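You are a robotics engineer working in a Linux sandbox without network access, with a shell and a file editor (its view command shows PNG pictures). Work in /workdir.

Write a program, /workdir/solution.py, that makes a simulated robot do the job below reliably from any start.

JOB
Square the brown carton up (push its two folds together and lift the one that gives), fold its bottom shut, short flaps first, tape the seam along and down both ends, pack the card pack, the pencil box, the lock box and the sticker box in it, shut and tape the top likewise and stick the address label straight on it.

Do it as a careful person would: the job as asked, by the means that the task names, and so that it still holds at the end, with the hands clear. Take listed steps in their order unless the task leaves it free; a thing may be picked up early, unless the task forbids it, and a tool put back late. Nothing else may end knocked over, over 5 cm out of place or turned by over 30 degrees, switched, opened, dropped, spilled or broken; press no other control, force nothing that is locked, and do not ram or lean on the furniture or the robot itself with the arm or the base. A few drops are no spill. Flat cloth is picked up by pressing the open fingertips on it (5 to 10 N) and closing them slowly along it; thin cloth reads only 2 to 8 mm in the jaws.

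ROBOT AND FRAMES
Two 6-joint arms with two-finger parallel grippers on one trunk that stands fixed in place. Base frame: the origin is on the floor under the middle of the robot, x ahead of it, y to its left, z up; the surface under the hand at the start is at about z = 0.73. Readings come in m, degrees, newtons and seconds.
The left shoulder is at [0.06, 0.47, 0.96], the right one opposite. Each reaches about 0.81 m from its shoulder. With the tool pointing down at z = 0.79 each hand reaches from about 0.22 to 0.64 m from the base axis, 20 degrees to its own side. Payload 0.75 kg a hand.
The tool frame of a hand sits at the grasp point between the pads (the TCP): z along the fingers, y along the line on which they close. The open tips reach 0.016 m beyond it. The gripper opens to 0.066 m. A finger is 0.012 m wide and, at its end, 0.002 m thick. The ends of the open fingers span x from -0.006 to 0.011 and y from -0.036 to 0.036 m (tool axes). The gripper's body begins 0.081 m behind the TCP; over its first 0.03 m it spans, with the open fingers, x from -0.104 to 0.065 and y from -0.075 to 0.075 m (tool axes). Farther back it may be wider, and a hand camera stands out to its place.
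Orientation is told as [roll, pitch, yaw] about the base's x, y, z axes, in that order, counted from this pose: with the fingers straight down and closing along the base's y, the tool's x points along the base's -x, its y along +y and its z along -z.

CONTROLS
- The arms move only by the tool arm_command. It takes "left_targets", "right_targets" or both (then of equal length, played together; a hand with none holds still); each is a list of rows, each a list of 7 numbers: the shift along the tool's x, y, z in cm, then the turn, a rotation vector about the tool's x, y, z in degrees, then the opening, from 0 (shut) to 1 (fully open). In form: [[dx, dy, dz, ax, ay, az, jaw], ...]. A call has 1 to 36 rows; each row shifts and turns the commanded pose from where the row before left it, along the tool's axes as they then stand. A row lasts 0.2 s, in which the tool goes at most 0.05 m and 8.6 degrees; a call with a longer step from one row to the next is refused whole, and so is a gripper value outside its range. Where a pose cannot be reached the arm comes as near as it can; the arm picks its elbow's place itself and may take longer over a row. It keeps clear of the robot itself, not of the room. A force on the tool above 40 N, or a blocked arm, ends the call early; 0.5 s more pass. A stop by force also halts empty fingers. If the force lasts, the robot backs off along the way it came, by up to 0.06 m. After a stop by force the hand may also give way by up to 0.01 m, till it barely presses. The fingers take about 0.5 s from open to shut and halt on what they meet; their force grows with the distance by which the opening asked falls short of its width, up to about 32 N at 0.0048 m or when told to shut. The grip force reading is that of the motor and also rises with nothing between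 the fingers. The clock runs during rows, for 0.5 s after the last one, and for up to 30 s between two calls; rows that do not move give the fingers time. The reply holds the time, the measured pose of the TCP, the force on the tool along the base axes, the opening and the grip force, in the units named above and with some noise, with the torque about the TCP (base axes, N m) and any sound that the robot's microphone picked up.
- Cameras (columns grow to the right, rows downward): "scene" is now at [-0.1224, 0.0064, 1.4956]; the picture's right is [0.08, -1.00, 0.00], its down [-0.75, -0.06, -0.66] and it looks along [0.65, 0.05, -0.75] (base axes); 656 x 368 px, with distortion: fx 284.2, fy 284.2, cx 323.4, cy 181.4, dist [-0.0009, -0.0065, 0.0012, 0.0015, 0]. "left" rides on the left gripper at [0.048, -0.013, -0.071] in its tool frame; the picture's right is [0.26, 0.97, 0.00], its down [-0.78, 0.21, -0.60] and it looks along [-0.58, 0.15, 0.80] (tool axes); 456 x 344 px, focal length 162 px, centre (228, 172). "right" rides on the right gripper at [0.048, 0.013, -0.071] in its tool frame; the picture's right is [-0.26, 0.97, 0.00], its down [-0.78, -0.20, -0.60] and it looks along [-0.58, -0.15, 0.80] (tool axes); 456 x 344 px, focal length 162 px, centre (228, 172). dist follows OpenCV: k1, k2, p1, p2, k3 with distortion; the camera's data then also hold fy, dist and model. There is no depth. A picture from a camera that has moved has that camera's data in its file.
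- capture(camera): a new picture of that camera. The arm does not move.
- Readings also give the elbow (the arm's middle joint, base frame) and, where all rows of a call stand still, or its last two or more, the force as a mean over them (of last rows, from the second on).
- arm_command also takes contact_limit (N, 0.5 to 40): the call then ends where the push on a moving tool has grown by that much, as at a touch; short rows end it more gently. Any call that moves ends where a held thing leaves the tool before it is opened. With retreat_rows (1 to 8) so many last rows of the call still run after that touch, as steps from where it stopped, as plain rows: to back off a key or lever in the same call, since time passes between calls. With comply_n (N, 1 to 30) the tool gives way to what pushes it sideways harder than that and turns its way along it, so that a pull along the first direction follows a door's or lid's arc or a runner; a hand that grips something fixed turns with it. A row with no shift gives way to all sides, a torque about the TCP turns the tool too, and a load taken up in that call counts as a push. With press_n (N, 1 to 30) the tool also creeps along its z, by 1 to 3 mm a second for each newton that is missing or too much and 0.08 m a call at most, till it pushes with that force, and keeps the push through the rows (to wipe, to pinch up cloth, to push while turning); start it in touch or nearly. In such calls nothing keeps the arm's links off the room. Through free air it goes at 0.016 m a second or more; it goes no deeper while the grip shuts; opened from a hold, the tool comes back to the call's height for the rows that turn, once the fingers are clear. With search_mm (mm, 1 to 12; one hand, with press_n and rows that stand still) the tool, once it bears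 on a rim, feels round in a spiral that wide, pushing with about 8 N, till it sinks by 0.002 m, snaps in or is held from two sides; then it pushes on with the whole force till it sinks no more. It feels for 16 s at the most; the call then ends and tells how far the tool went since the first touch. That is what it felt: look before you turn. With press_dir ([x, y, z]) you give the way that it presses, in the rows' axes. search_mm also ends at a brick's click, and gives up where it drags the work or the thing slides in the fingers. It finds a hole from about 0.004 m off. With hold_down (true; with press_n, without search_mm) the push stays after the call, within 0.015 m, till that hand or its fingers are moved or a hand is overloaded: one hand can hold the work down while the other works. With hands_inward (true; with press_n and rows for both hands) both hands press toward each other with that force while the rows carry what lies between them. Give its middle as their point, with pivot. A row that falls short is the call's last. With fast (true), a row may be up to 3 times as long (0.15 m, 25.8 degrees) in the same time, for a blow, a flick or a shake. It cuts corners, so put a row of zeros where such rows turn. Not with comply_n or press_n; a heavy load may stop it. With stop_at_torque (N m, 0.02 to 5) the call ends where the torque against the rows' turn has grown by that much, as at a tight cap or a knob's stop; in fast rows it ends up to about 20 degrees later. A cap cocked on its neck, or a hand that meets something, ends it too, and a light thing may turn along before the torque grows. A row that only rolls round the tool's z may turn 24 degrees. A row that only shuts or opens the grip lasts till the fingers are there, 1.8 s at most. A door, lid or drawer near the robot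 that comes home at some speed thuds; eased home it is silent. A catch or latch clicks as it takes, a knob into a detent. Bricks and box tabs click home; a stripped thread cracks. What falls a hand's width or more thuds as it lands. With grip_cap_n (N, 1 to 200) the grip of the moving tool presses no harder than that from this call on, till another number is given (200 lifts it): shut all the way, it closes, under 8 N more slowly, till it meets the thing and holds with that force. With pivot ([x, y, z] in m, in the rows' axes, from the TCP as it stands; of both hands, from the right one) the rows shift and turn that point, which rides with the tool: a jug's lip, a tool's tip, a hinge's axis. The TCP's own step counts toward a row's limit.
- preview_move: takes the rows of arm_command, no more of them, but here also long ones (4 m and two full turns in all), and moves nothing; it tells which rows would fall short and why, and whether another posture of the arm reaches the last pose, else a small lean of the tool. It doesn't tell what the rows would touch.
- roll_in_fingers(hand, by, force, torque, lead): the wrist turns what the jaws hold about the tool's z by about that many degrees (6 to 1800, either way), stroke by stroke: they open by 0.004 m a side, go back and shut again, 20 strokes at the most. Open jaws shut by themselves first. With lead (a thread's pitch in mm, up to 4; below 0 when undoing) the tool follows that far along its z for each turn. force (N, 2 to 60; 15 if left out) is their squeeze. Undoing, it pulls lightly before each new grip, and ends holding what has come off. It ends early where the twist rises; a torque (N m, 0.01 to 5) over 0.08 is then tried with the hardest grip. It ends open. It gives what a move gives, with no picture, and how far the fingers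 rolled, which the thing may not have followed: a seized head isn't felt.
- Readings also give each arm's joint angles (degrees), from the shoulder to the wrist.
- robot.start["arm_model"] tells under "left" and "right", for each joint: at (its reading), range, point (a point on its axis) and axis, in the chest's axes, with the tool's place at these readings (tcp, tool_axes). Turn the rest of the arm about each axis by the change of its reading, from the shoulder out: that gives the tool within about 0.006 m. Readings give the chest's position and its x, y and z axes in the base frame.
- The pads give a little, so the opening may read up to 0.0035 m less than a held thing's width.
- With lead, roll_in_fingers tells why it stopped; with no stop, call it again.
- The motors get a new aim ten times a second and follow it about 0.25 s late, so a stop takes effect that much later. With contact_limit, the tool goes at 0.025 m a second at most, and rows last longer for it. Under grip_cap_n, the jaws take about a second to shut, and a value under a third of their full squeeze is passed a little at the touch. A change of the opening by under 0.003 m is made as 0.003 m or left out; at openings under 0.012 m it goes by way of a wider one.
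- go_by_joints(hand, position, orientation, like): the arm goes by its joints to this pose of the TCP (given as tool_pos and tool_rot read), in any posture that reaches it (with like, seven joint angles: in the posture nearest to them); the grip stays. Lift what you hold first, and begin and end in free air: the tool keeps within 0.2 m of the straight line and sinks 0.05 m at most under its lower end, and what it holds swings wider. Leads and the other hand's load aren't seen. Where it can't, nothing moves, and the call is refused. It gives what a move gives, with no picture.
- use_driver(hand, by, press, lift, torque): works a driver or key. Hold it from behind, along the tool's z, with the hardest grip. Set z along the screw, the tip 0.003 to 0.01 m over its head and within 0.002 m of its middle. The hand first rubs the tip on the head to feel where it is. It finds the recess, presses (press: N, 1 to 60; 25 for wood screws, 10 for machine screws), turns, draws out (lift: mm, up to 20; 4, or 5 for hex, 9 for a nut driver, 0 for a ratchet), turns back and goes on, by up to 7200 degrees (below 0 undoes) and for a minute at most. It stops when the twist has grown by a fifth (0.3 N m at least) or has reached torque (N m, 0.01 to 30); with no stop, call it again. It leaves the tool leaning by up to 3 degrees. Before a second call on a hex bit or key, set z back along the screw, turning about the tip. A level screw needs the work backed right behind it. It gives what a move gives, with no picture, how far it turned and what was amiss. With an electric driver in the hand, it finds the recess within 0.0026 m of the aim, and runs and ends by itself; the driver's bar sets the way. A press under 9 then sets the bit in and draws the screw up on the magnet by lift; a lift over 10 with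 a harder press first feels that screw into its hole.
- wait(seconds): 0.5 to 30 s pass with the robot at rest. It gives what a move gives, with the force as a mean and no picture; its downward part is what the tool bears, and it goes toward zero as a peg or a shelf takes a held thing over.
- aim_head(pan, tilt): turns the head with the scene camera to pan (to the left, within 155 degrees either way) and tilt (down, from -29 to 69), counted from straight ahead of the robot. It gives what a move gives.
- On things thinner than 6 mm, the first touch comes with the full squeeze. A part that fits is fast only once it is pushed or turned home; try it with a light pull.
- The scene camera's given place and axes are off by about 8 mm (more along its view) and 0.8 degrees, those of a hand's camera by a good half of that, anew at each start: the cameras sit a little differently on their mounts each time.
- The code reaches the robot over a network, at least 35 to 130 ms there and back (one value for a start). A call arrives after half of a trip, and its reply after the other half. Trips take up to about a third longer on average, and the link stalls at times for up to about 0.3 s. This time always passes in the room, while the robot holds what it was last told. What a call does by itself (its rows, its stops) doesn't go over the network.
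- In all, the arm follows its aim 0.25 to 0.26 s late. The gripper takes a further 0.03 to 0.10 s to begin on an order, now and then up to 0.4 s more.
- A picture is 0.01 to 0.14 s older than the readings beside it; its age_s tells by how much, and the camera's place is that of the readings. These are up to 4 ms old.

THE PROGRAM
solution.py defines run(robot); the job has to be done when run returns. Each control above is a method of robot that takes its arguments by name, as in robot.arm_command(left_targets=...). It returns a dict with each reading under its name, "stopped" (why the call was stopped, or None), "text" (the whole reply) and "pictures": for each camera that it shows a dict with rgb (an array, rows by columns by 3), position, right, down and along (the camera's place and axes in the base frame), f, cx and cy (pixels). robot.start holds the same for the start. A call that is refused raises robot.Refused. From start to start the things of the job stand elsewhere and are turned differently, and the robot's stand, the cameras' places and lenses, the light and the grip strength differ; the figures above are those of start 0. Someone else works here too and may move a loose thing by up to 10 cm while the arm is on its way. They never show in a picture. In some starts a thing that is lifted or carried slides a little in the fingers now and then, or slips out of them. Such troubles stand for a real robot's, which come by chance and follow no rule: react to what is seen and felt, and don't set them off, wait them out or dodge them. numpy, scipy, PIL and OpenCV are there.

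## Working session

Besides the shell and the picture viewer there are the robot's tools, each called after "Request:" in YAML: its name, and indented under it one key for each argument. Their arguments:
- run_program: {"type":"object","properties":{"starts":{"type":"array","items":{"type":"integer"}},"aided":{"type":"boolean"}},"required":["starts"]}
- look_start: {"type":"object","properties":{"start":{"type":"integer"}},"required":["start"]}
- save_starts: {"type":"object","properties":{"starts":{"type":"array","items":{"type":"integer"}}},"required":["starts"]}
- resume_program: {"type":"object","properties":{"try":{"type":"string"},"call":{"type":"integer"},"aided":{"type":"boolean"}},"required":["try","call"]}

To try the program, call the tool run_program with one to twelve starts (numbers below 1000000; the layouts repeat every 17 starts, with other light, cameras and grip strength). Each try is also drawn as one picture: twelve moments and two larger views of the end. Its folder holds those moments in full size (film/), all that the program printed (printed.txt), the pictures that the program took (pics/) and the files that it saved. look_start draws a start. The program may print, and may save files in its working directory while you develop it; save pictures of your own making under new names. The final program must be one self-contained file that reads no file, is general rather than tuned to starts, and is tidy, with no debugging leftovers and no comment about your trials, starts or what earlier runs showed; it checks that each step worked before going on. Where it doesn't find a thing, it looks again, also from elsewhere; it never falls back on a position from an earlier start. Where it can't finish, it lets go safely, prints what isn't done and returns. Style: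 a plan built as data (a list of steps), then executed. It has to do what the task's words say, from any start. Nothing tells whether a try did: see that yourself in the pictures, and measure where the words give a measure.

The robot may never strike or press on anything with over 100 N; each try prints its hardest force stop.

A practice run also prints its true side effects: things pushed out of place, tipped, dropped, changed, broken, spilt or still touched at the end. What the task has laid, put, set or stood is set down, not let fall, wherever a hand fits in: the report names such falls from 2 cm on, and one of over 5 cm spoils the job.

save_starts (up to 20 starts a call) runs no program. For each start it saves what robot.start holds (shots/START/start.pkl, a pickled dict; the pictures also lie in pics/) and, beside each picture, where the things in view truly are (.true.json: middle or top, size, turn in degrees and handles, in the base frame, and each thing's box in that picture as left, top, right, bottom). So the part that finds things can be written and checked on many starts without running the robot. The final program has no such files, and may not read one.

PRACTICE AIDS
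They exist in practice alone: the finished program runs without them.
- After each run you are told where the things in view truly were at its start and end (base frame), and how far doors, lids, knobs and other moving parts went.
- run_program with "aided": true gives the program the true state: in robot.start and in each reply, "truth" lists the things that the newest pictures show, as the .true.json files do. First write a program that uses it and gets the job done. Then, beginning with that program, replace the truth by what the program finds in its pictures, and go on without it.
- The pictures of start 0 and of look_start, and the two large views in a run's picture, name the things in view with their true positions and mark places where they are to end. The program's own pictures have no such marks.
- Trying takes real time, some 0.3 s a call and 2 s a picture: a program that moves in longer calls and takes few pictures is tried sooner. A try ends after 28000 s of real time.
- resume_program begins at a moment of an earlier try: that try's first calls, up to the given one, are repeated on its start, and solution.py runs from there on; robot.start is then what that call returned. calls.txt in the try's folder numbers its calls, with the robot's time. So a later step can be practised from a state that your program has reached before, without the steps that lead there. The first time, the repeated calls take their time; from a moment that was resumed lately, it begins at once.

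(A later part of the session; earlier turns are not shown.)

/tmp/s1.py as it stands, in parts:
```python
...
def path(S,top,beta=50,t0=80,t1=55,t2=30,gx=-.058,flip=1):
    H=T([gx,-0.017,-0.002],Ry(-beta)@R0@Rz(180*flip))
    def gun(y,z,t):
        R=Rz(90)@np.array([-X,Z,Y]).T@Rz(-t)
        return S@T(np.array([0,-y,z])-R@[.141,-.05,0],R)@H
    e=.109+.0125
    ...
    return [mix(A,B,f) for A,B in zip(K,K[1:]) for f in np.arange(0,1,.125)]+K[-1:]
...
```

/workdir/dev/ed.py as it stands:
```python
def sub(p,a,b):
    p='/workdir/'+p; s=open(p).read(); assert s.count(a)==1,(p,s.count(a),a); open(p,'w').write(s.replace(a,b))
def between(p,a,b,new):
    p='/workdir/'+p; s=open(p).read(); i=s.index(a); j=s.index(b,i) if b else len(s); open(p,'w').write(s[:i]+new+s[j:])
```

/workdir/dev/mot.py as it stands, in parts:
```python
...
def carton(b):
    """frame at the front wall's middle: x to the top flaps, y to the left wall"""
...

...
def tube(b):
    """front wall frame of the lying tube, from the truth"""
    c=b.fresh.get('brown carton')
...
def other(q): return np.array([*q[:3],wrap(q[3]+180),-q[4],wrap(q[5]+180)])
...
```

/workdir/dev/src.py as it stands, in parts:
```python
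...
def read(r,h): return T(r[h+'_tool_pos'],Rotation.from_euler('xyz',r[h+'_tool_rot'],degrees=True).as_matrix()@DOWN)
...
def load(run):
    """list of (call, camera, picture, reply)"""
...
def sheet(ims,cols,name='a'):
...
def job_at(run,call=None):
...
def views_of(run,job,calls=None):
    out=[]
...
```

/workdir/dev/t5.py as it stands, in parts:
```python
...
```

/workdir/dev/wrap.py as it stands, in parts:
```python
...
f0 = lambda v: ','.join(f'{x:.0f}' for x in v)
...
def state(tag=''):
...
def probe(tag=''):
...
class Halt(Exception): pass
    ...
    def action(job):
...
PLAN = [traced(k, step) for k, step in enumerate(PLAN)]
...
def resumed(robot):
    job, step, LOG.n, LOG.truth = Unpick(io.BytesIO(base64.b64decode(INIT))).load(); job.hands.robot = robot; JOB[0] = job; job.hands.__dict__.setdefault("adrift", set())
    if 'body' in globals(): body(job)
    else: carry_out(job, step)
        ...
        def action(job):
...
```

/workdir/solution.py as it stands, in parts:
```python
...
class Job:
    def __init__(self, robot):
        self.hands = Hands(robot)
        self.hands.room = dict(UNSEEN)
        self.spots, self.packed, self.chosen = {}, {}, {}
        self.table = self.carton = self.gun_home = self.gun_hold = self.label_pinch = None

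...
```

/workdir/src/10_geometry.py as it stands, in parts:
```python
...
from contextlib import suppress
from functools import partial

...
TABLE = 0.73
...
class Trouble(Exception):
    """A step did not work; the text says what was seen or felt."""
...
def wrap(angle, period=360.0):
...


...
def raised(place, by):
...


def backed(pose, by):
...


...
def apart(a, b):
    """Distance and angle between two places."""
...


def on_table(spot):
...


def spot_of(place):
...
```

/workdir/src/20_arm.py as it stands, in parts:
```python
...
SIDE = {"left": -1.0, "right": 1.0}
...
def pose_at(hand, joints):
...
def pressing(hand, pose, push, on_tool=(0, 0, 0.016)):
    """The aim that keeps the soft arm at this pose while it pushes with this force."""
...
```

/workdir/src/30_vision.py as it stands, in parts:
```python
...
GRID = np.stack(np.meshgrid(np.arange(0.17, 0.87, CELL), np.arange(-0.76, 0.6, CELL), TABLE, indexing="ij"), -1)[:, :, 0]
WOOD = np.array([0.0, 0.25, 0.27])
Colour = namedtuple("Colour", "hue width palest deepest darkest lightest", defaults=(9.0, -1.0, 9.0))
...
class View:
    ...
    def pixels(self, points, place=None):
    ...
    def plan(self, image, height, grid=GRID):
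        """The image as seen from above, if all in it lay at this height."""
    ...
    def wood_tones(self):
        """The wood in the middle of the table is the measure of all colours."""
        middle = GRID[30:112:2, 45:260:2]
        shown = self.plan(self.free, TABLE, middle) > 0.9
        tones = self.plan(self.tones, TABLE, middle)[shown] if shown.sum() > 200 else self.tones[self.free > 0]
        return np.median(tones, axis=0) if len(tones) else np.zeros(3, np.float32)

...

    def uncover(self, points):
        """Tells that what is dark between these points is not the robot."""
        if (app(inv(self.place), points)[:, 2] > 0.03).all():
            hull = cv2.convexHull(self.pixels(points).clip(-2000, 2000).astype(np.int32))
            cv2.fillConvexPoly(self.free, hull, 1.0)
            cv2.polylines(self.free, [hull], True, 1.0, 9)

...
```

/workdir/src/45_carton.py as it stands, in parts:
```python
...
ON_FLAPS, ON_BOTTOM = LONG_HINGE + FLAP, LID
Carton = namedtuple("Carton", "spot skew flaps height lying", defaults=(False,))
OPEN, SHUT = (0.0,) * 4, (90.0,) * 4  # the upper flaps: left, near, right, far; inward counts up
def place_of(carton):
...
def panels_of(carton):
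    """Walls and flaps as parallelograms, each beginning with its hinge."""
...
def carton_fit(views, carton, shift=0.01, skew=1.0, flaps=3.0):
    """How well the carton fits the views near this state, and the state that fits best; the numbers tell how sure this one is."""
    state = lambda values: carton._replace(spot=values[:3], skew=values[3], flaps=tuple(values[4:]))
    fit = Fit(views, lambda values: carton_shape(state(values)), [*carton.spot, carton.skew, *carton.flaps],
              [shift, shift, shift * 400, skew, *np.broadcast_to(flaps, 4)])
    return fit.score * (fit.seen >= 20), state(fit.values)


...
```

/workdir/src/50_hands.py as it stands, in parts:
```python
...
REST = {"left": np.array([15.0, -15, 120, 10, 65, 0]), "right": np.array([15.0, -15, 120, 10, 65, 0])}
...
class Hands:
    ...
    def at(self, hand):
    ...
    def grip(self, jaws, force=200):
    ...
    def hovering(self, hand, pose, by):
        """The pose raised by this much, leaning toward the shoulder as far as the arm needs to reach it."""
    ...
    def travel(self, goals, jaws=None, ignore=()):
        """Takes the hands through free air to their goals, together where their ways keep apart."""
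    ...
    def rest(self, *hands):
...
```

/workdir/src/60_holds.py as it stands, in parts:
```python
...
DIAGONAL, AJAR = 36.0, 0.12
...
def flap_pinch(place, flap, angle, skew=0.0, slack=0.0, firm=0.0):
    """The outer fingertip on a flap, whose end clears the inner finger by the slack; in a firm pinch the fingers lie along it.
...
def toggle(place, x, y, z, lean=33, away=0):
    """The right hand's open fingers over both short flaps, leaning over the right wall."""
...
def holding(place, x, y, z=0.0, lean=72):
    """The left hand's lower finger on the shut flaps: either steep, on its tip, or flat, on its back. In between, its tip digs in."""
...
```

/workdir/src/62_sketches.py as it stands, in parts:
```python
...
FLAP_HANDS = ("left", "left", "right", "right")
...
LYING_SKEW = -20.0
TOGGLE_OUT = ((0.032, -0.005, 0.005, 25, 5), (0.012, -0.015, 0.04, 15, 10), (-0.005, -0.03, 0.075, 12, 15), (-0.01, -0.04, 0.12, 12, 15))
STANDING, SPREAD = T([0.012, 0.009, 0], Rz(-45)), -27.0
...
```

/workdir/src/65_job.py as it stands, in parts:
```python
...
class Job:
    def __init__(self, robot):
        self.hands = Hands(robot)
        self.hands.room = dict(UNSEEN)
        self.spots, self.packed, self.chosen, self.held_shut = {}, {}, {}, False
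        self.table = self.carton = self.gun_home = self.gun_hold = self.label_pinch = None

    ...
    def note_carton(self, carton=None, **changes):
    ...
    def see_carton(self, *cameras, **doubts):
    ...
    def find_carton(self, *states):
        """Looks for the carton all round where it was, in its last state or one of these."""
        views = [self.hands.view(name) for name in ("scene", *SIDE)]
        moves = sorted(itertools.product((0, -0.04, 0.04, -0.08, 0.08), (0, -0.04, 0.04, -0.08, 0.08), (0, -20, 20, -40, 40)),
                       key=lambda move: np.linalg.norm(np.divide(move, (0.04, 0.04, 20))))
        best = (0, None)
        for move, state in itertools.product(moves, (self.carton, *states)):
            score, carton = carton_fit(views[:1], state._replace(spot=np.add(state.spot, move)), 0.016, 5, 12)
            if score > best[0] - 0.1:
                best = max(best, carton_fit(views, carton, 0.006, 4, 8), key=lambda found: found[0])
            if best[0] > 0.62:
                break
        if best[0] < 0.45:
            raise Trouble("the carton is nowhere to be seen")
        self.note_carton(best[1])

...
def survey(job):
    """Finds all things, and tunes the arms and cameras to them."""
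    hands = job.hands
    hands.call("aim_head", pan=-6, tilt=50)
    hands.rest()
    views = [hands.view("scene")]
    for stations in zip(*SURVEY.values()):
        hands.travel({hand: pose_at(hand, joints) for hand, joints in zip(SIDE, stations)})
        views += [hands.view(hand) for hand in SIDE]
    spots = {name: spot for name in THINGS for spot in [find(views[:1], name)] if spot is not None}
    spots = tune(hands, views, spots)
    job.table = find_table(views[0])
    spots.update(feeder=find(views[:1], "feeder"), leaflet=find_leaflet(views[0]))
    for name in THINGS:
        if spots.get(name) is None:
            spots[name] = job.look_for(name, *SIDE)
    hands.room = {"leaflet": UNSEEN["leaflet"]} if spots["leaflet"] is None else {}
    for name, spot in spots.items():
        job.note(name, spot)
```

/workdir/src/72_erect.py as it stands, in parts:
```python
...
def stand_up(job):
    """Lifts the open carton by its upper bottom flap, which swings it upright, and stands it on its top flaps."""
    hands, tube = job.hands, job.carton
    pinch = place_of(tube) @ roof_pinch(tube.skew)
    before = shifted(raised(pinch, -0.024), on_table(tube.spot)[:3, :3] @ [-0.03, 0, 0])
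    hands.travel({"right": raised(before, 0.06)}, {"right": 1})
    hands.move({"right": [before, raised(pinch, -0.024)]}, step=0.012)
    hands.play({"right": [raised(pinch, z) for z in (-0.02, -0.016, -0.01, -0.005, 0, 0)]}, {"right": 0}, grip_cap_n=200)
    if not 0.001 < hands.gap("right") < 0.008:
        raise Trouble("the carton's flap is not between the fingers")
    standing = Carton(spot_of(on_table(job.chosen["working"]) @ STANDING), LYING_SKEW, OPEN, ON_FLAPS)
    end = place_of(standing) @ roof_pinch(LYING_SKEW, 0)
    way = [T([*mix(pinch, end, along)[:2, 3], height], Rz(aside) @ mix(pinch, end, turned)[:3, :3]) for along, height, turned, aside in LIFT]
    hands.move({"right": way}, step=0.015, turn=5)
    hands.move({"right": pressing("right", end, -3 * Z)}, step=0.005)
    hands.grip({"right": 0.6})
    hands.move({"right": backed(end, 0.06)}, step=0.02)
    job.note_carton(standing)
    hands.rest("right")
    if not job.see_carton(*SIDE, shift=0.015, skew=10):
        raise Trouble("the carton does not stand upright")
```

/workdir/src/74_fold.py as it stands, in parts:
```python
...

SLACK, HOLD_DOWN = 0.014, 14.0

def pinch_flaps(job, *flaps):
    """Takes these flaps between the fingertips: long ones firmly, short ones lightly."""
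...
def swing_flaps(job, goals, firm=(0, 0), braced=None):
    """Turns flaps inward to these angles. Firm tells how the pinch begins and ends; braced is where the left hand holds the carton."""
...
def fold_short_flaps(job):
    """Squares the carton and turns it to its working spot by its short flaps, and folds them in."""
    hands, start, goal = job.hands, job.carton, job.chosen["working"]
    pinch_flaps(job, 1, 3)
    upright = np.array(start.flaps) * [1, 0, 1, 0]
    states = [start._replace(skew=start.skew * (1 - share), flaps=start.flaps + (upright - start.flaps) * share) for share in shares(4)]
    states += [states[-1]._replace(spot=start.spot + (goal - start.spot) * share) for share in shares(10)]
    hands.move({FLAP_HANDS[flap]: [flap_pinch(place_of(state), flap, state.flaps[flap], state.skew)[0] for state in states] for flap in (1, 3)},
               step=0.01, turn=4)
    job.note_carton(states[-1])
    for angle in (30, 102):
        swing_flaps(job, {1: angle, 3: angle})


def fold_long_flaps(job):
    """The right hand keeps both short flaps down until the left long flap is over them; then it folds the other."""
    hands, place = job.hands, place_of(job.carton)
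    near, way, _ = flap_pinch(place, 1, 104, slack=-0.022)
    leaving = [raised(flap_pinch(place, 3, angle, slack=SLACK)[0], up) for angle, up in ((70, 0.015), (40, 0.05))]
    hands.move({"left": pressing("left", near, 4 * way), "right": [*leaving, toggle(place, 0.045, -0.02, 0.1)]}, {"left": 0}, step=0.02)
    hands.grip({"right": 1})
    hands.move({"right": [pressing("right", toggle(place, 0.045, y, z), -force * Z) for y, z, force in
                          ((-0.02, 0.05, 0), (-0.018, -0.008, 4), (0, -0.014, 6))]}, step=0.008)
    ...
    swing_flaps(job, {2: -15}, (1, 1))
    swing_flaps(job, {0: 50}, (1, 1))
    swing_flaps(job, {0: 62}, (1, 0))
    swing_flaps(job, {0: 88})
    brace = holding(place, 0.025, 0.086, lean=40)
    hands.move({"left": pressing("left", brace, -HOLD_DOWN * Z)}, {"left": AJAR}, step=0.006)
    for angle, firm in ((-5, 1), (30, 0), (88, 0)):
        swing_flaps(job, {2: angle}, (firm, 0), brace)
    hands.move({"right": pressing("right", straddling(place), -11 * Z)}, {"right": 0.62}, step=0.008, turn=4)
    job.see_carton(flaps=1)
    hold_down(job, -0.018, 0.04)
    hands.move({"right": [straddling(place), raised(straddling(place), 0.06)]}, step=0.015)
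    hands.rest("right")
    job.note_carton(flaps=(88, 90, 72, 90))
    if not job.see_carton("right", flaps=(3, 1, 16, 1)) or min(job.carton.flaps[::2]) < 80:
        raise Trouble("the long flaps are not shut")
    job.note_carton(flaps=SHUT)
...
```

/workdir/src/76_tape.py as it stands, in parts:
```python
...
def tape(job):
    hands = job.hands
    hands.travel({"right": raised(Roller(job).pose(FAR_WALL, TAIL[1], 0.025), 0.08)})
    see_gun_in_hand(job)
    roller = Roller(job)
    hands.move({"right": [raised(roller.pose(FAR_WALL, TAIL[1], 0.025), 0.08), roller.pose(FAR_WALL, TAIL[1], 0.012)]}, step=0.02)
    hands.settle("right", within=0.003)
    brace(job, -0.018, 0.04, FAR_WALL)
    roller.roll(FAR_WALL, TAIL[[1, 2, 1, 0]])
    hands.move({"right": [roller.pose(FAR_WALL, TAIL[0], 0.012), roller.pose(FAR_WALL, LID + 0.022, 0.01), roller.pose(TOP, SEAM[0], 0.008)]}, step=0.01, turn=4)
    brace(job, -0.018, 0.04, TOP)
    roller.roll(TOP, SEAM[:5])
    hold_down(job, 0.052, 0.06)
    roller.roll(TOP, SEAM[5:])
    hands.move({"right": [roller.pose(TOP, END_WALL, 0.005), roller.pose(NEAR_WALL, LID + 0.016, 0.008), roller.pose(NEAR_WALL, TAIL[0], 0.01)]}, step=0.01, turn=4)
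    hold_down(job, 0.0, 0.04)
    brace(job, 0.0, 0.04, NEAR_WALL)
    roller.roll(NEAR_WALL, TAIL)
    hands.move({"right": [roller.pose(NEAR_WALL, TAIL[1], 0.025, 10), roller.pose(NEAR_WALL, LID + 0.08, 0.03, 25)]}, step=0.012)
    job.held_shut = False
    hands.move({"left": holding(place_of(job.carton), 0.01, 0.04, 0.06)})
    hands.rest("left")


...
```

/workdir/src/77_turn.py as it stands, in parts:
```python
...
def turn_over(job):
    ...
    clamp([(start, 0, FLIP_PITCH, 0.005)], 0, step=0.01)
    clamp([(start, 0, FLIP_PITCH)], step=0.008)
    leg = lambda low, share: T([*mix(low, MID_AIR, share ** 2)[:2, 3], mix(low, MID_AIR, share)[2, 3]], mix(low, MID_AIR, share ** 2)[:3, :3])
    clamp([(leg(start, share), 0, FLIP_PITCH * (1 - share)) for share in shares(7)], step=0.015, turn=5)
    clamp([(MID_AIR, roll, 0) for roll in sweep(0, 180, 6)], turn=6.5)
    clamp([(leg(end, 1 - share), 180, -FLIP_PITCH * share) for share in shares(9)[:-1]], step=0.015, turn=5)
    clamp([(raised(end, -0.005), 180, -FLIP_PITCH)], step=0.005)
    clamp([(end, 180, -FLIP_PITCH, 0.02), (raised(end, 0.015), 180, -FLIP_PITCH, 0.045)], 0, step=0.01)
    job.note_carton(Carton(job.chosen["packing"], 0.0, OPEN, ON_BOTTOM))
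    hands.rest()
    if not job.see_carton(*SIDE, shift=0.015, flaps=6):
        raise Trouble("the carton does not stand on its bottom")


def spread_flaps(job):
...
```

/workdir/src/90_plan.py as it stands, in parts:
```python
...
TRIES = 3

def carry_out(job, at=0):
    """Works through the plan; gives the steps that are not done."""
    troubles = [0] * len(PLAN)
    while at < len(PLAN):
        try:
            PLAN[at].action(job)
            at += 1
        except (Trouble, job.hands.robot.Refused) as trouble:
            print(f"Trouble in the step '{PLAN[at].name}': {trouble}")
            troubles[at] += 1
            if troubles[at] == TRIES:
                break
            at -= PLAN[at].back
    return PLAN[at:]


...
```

View /workdir/v/a.png

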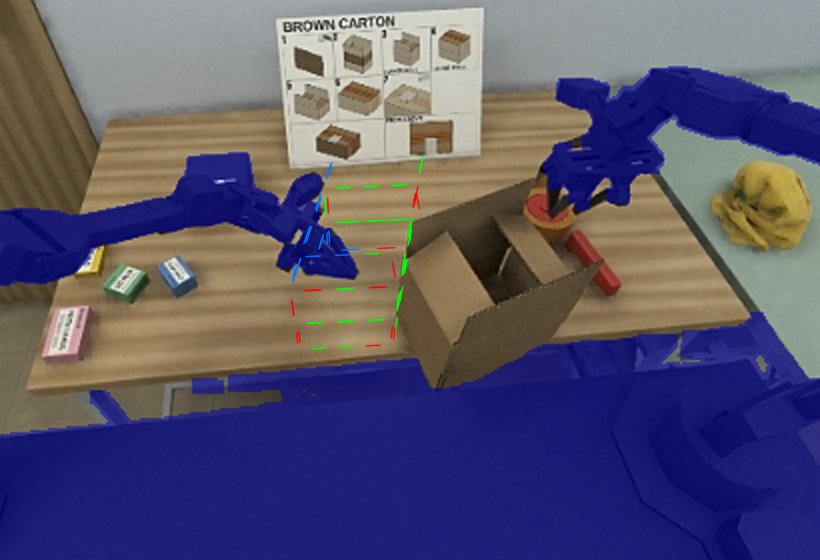

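```bash
cd /workdir; cat > dev/t6.py <<'E'
import sys; sys.path.insert(0,'/workdir/dev')
from src import *
ims=[]
for run,call in (('104_start14',119),('104_start0',74),('104_start5',105),('104_start7',102),('104_start2',69),('104_start1',66)):
    job=job_at(run,call); V=views_of(run,job); v=[v for v in V if v.name=='scene'][-1]
    L=v.tones[...,0]; g=gaussian_filter1d(gaussian_filter1d(L,3,axis=1),1.2,axis=0,order=1)
    e=cv2.medianBlur(np.abs(g).astype(np.float32),5); e=cv2.GaussianBlur(e,(0,0),2)
    mid=GRID[30:112:2,45:260:2]; w=np.median(v.plan(e,TABLE,mid)[v.plan(v.free,TABLE,mid)>.9]); print(w)
    a=np.clip(e/w/1.5*255,0,255).astype(np.uint8)[90:330,170:520]
    ims+=[np.vstack([v.rgb[90:330,170:520],np.dstack([a]*3)])]
sheet(ims[:4],4)
E
python3 dev/t6.py
```

```text
0.02730103
0.026280453
0.024046509
0.024182752
0.022692041
0.021193035
```

View /workdir/v/a.png

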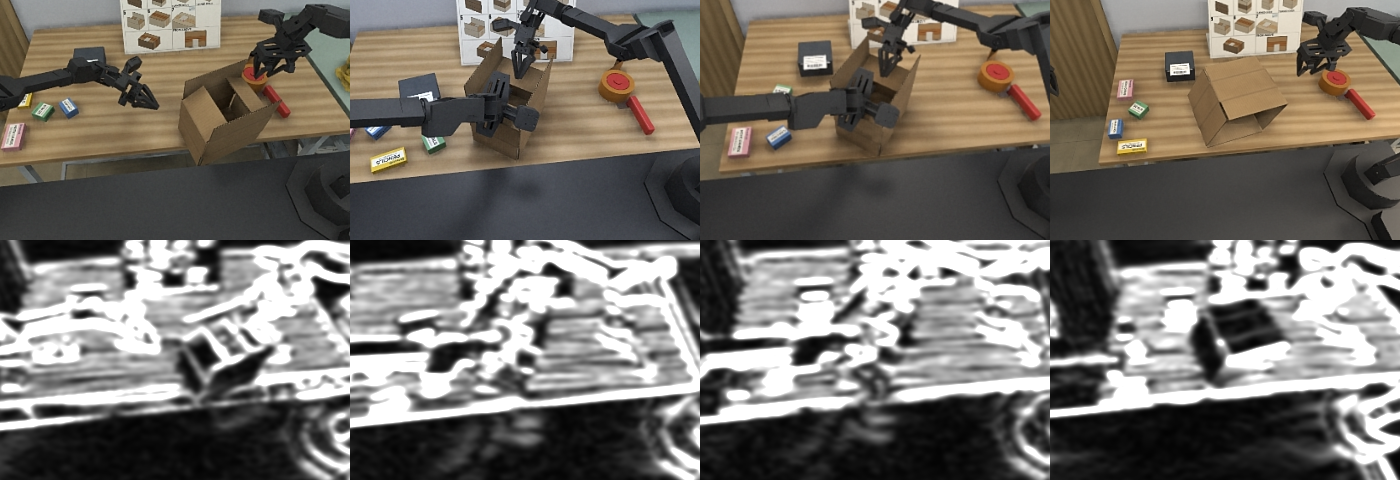

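```bash
cd /workdir; cat > /tmp/e.py <<'E'
exec(open('/workdir/dev/ed.py').read())
p='src/30_vision.py'
sub(p,'''    def uncover(self, points):''','''    @cached_property
    def smooth(self):
        """1 where the picture shows neither an edge nor the wood's grain."""
        light = gaussian_filter1d(self.tones[..., 0], 2, axis=1)
        grain = np.hypot(*(order ** 1.2 * gaussian_filter1d(light, 1.1, axis=0, order=order) for order in (1, 2)))
        wood = self.plan(grain, TABLE, TABLE_MIDDLE)[self.plan(self.free, TABLE, TABLE_MIDDLE) > 0.9]
        return (grain < 0.35 * np.median(wood)).astype(np.float32)

    def smooth_share(self, faces):
        """How much of these faces looks smooth, as card does."""
        mask = np.zeros_like(self.free)
        for face in faces:
            cv2.fillConvexPoly(mask, self.pixels(face).clip(-2000, 2000).astype(np.int32), 1.0)
        return (mask * self.free * self.smooth).sum() / ((mask * self.free).sum() + 1)

    def uncover(self, points):''')
sub(p,'''        middle = GRID[30:112:2, 45:260:2]
        shown = self.plan(self.free, TABLE, middle) > 0.9
        tones = self.plan(self.tones, TABLE, middle)[shown]''','''        shown = self.plan(self.free, TABLE, TABLE_MIDDLE) > 0.9
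        tones = self.plan(self.tones, TABLE, TABLE_MIDDLE)[shown]''')
sub(p,"WOOD = np.array","TABLE_MIDDLE = GRID[30:112:2, 45:260:2]\nWOOD = np.array")
E
python3 /tmp/e.py; sed -n 1,16p src/10_geometry.py; sed -i 's/from functools import partial/from functools import cached_property, partial/' src/10_geometry.py; cat > dev/t6.py <<'E'
import sys; sys.path.insert(0,'/workdir/dev')
from src import *
for run in ('104_start14','104_start0','104_start5','104_start7','099_start14'):
    M=pickle.load(open(glob.glob('/workdir/runs/'+run)[0]+'/marks.pkl','rb')); first=min(M); j0=job_at(run,max(M)); V=[v for v in views_of(run,j0) if v.name=='scene']; o=[]
    for call in sorted(M):
        job=job_at(run,call); vs=[v for v in V if v.call==call-first]
        if job.carton and vs:
            v=vs[0]; c=job.carton; o.append(f"{call}:{v.smooth_share(panels_of(c)):.2f}/{v.smooth_share(panels_of(c._replace(spot=c.spot+[0,-.22,0]))):.2f}/{v.smooth_share(panels_of(c._replace(spot=c.spot+[0,.08,0]))):.2f}")
    print(run,*o)
E
python3 dev/t6.py
```

```text
"""Erects a flat carton, tapes its bottom, packs four boxes in it, tapes its top and labels it.

Lengths are in metres and angles in degrees. A place or pose is a 4 x 4 matrix in the base frame.
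"""
import itertools
from collections import namedtuple
from contextlib import suppress
from functools import partial

import cv2
import numpy as np
from scipy.ndimage import gaussian_filter1d, maximum_filter1d
from scipy.spatial.distance import cdist
from scipy.spatial.transform import Rotation

TABLE = 0.73
104_start14 100:0.51/0.17/0.40 112:0.39/0.03/0.26 119:0.41/0.06/0.15
104_start0 55:0.49/0.19/0.39 67:0.38/0.06/0.27 74:0.30/0.06/0.18
104_start5 86:0.51/0.16/0.38 98:0.35/0.03/0.25 105:0.27/0.04/0.12
104_start7 102:0.51/0.16/0.40
099_start14 258:0.60/0.00/0.27 270:0.62/0.03/0.37 296:0.33/0.06/0.17 309:0.35/0.05/0.18 333:0.35/0.06/0.15 360:0.30/0.05/0.12 389:0.30/0.06/0.13 416:0.32/0.06/0.14 423:0.39/0.05/0.23 451:0.50/0.03/0.23 461:0.49/0.01/0.23 530:0.56/0.01/0.20 542:0.64/0.02/0.39
```

```bash
cd /workdir; cat > /tmp/e.py <<'E'
exec(open('/workdir/dev/ed.py').read())
p='src/45_carton.py'
sub(p,"    return fit.score * (fit.seen >= 20), state(fit.values)","    smooth = views[0].smooth_share(panels_of(state(fit.values)))\n    return fit.score * (fit.seen >= 20) * min(1, smooth / 0.22), state(fit.values)")
p='src/65_job.py'
between(p,'        moves = sorted(itertools','        self.note_carton(best[1])','''        steps = np.arange(-5, 6) * 0.035
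        guesses = [state._replace(spot=np.add(state.spot, move)) for state in (self.carton, *states)
                   for move in itertools.product(steps, steps, range(-60, 61, 20))]
        far = lambda carton: np.linalg.norm((carton.spot - self.carton.spot) / (1, 1, 500))
        guesses.sort(key=lambda carton: 0.4 * far(carton) - views[0].smooth_share(panels_of(carton)))
        fits = [carton_fit(views[:1], carton, 0.016, 5, 12) for carton in (self.carton, *states, *guesses[:60])]
        fits = [carton_fit(views, carton, 0.006, 4, 8) for _, carton in sorted(fits, key=lambda fit: -fit[0])[:8]]
        best = max(fits, key=lambda fit: fit[0])
        if best[0] < 0.45:
            raise Trouble("the carton is nowhere to be seen")
''')
E
python3 /tmp/e.py; python3 dev/t5.py
```

```text
104_start0 74 [('right bottom flap', 105.3), ('left bottom flap', 105.7), ('front bottom flap', -1.5), ('back bottom flap', -2.2)] []
Carton(spot=array([ 0.365, -0.085, 58.12 ]), skew=np.float64(-2.9992017164278115), flaps=(np.float64(-3.354504103439243), np.float64(102.0), np.float64(-0.35068296928626486), np.float64(102.0)), height=0.122, lying=False) 0.7742738656924181 12.383848667144775
104_start14 146 [('right bottom flap', 66.1), ('back bottom flap', -0.8), ('front bottom flap', -1.3), ('left bottom flap', 56.9)] [([0.32, -0.264, 0.889], 18.0)]
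Carton(spot=array([ 0.253, -0.233, 19.239]), skew=np.float64(-1.2048942026423028), flaps=(np.float64(62.140805643345935), np.float64(81.25902710151964), np.float64(46.6143604088217), np.float64(88.53245895116838)), height=0.122, lying=False) 0.6042689865270667 11.966898918151855
105_start0 33 [('front bottom flap', -2.3), ('back bottom flap', -30.5), ('left bottom flap', 64.7), ('right bottom flap', 68.3)] [([0.351, -0.127, 0.895], 70.0)]
Carton(spot=array([ 0.35 , -0.132, 69.849]), skew=np.float64(-2.307294046125285), flaps=(np.float64(24.81537319298486), np.float64(46.89279019476419), np.float64(2.226173936189556), np.float64(67.43297885864654)), height=0.122, lying=False) 0.8835087299373934 9.32852578163147
```

```bash
cd /workdir; cat > /tmp/e.py <<'E'
exec(open('/workdir/dev/ed.py').read())
p='src/65_job.py'
between(p,'        fits = [carton_fit(views[:1], carton, 0.016','        if best[0] < 0.45','''        fittest = lambda fits: max(fits, key=lambda fit: fit[0])
        fits = [carton_fit(views[:1], carton, 0.016, 5, 12) for carton in (self.carton, *states, *guesses[:50])]
        best = fittest(carton_fit(views, carton, 0.006, 4, 8) for _, carton in sorted(fits, key=lambda fit: -fit[0])[:6])
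        for state, move in itertools.product((self.carton, *states), ((0, 0), (0.04, 0), (-0.04, 0), (0, 0.04), (0, -0.04))):
            best = fittest([best, carton_fit(views, state._replace(spot=best[1].spot + [*move, 0]), 0.016, 5, 12)])
        for flap, angle in itertools.product((0, 2, 1, 3), (-25, 0, 25, 50, 70)):
            best = fittest([best, carton_fit(views, best[1]._replace(flaps=np.where(np.arange(4) == flap, angle, best[1].flaps)), 0.004, 2, 8)])
''')
E
python3 /tmp/e.py; python3 dev/t5.py
```

```text
104_start0 74 [('right bottom flap', 105.3), ('left bottom flap', 105.7), ('front bottom flap', -1.5), ('back bottom flap', -2.2)] []
Carton(spot=array([ 0.365, -0.085, 57.999]), skew=np.float64(-3.1736642260511023), flaps=(np.float64(48.0), np.float64(85.0), np.float64(-0.2382687008350547), np.float64(85.0)), height=0.122, lying=False) 0.7017086809902413 17.40536618232727
104_start14 146 [('right bottom flap', 66.1), ('back bottom flap', -0.8), ('front bottom flap', -1.3), ('left bottom flap', 56.9)] [([0.32, -0.264, 0.889], 18.0)]
Carton(spot=array([ 0.319, -0.267, 18.033]), skew=np.float64(-4.823922669929127), flaps=(np.float64(2.6767935973641532), np.float64(54.47455482011108), np.float64(-7.2587709969592575), np.float64(67.2851443507366)), height=0.122, lying=False) 0.651191155904979 14.346676111221313
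105_start0 33 [('front bottom flap', -2.3), ('back bottom flap', -30.5), ('left bottom flap', 64.7), ('right bottom flap', 68.3)] [([0.351, -0.127, 0.895], 70.0)]
Carton(spot=array([ 0.35 , -0.132, 69.402]), skew=np.float64(-2.1097651380647036), flaps=(np.float64(32.925418591993946), np.float64(45.96261223111258), np.float64(20.549259382645808), np.float64(67.87464940699034)), height=0.122, lying=False) 0.9050731017632233 14.980654001235962
```

```bash
cd /workdir; cat > /tmp/e.py <<'E'
exec(open('/workdir/dev/ed.py').read())
p='src/74_fold.py'
sub(p,"SLACK, HOLD_DOWN = 0.014, 14.0","SLACK, HOLD_DOWN, TRAPPING = 0.014, 14.0, 34.0")
sub(p,'''    hands, start, goal = job.hands, job.carton, job.chosen["working"]
''','''    hands, start, goal = job.hands, job.carton, job.chosen["working"]
    if start.flaps[0] > TRAPPING:
        return
    job.maybe = [start._replace(spot=goal, flaps=flaps) for flaps in ((0, 60, -10, 60), (46, 85, -10, 85), (46, 85, 46, 85))]
''')
between(p,"def fold_long_flaps(job):","    hands.move({\"right\": pressing(\"right\", straddling",'''def trap_short_flaps(job):
    """The right hand keeps both short flaps down until the left long flap is over them, and then holds the carton by the other."""
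    hands, place = job.hands, place_of(job.carton)
    near, way, _ = flap_pinch(place, 1, 104, slack=-0.022)
    leaving = [raised(flap_pinch(place, 3, angle, slack=SLACK)[0], up) for angle, up in ((70, 0.015), (40, 0.05))]
    hands.move({"left": pressing("left", near, 4 * way), "right": [*leaving, toggle(place, 0.045, -0.02, 0.1)]}, {"left": 0}, step=0.02)
    hands.grip({"right": 1})
    hands.move({"right": [pressing("right", toggle(place, 0.045, y, z), -force * Z) for y, z, force in
                          ((-0.02, 0.05, 0), (-0.018, -0.008, 4), (0, -0.014, 6))]}, step=0.008)
    hands.move({"left": raised(backed(near, 0.07), 0.045)}, step=0.02)
    pinch_flaps(job, 0)
    swing_flaps(job, {0: 42}, (1, 1))
    hands.grip({"right": 0.3})
    hands.move({"right": [toggle(place, *way) for way in TOGGLE_OUT]}, step=0.012, turn=5)
    pinch_flaps(job, 2)
    swing_flaps(job, {2: -15}, (1, 1))
    swing_flaps(job, {0: 50}, (1, 1))
    swing_flaps(job, {0: 62}, (1, 0))


def touch_long_flaps(job):
    """Sets a fingertip on each of the long flaps that have sprung up."""
    holds = {FLAP_HANDS[flap]: flap_pinch(place_of(job.carton), flap, job.carton.flaps[flap], slack=SLACK) for flap in (0, 2)}
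    job.hands.travel({hand: raised(pose, 0.05) for hand, (pose, _, _) in holds.items()}, {hand: jaw for hand, (_, _, jaw) in holds.items()})
    job.hands.move({hand: pose for hand, (pose, _, _) in holds.items()}, step=0.01)


def fold_long_flaps(job):
    """Ends with the left hand holding both long flaps down."""
    hands, place, sprung = job.hands, place_of(job.carton), job.carton.flaps[0] > TRAPPING
    (touch_long_flaps if sprung else trap_short_flaps)(job)
    swing_flaps(job, {0: 88})
    brace = holding(place, 0.025, 0.086, lean=40)
    hands.move({"left": pressing("left", brace, -HOLD_DOWN * Z)}, {"left": AJAR}, step=0.006)
    if not sprung:
        swing_flaps(job, {2: -5}, (1, 0), brace)
    for angle in (max(30, job.carton.flaps[2]), 88):
        swing_flaps(job, {2: angle}, braced=brace)
''')
p='src/72_erect.py'
sub(p,'''    hands, tube = job.hands, job.carton
    pinch =''','''    hands, tube = job.hands, job.carton
    if not tube.lying:
        return
    standing = Carton(spot_of(on_table(job.chosen["working"]) @ STANDING), LYING_SKEW, OPEN, ON_FLAPS)
    job.maybe = [tube, standing]
    pinch =''')
sub(p,'''        raise Trouble("the carton's flap is not between the fingers")
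    standing = Carton(spot_of(on_table(job.chosen["working"]) @ STANDING), LYING_SKEW, OPEN, ON_FLAPS)
''','''        raise Trouble("the carton's flap is not between the fingers")
''')
p='src/77_turn.py'
sub(p,'''    hands = job.hands
    hands.rest()
    if not job.see_carton(*SIDE, shift=0.015, flaps=0.5):''','''    hands = job.hands
    if job.carton.height == ON_BOTTOM:
        return
    job.maybe = [job.carton, Carton(job.chosen["packing"], 0.0, OPEN, ON_BOTTOM)]
    hands.rest()
    if not job.see_carton(*SIDE, shift=0.015, flaps=0.5):''')
sub(p,'''    job.note_carton(Carton(job.chosen["packing"], 0.0, OPEN, ON_BOTTOM))''','''    job.note_carton(job.maybe[1])''')
sub(p,'''        raise Trouble("the carton does not stand on its bottom")
''','''        raise Trouble("the carton does not stand on its bottom")
    job.maybe = []
''')
p='src/76_tape.py'
sub(p,"    job.held_shut = False\n","    job.held_shut, job.maybe = False, []\n")
p='src/65_job.py'
sub(p,"self.spots, self.packed, self.chosen, self.held_shut = {}, {}, {}, False","self.spots, self.packed, self.chosen = {}, {}, {}\n        self.held_shut, self.maybe = False, []  # maybe: the states in which a trouble may leave the carton")
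p='src/90_plan.py'
between(p,"def carry_out(",None,'''def come_clear(job):
    """The empty hands let go and draw back, but for a left hand that keeps the flaps shut."""
    hands = job.hands
    free = [hand for hand in SIDE if not hands.load[hand].weight and not (hand == "left" and job.held_shut)]
    busy = [hand for hand in free if apart(hands.at(hand), pose_at(hand, REST[hand]))[0] > 0.03]
    if busy:
        with suppress(Trouble, hands.robot.Refused):
            hands.move({hand: hands.at(hand) for hand in busy}, {hand: max(hands.jaw[hand], 0.4) for hand in busy}, hold=2)
            hands.move({hand: hands.hovering(hand, backed(hands.at(hand), 0.04), 0.02) for hand in busy}, step=0.012)
    for hand in busy:
        with suppress(Trouble, hands.robot.Refused):
            hands.rest(hand)


def recover(job):
    come_clear(job)
    if job.carton and not job.held_shut:
        with suppress(Trouble):
            job.find_carton(*job.maybe)


def carry_out(job, at=0):
    """Works through the plan; gives the steps that are not done."""
    troubles = [0] * len(PLAN)
    while at < len(PLAN):
        try:
            PLAN[at].action(job)
            at += 1
        except (Trouble, job.hands.robot.Refused) as trouble:
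            print(f"Trouble in the step '{PLAN[at].name}': {trouble}")
            troubles[at] += 1
            if troubles[at] == TRIES:
                break
            recover(job)
            at -= PLAN[at].back
    return PLAN[at:]


def run(robot):
    job = Job(robot)
    undone = carry_out(job)
    job.held_shut = False
    come_clear(job)
    print("Not done: " + "; ".join(step.name for step in undone) if undone else "The job is done.")
''')
s=open('/workdir/dev/wrap.py').read()
s+='''
_recover = recover
def recover(job):
    probe('at trouble'); _recover(job); probe('recovered')
    if job.carton: c = job.carton; print('   OWN at', f0(np.array(c.spot) * [1000, 1000, 1]), 'skew', round(c.skew), 'flaps', f0(c.flaps), c.height, c.lying)
'''
s=s.replace('job.hands.__dict__.setdefault("adrift", set())','job.hands.__dict__.setdefault("adrift", set()); job.__dict__.setdefault("maybe", []); job.__dict__.setdefault("held_shut", False)')
open('/workdir/dev/wrap.py','w').write(s)
E
python3 /tmp/e.py
./go.sh "$(cat dev/b2.py)
PROBE={'swing_flaps'}"; python3 -c "import solution"
```

```text
(no output)
```

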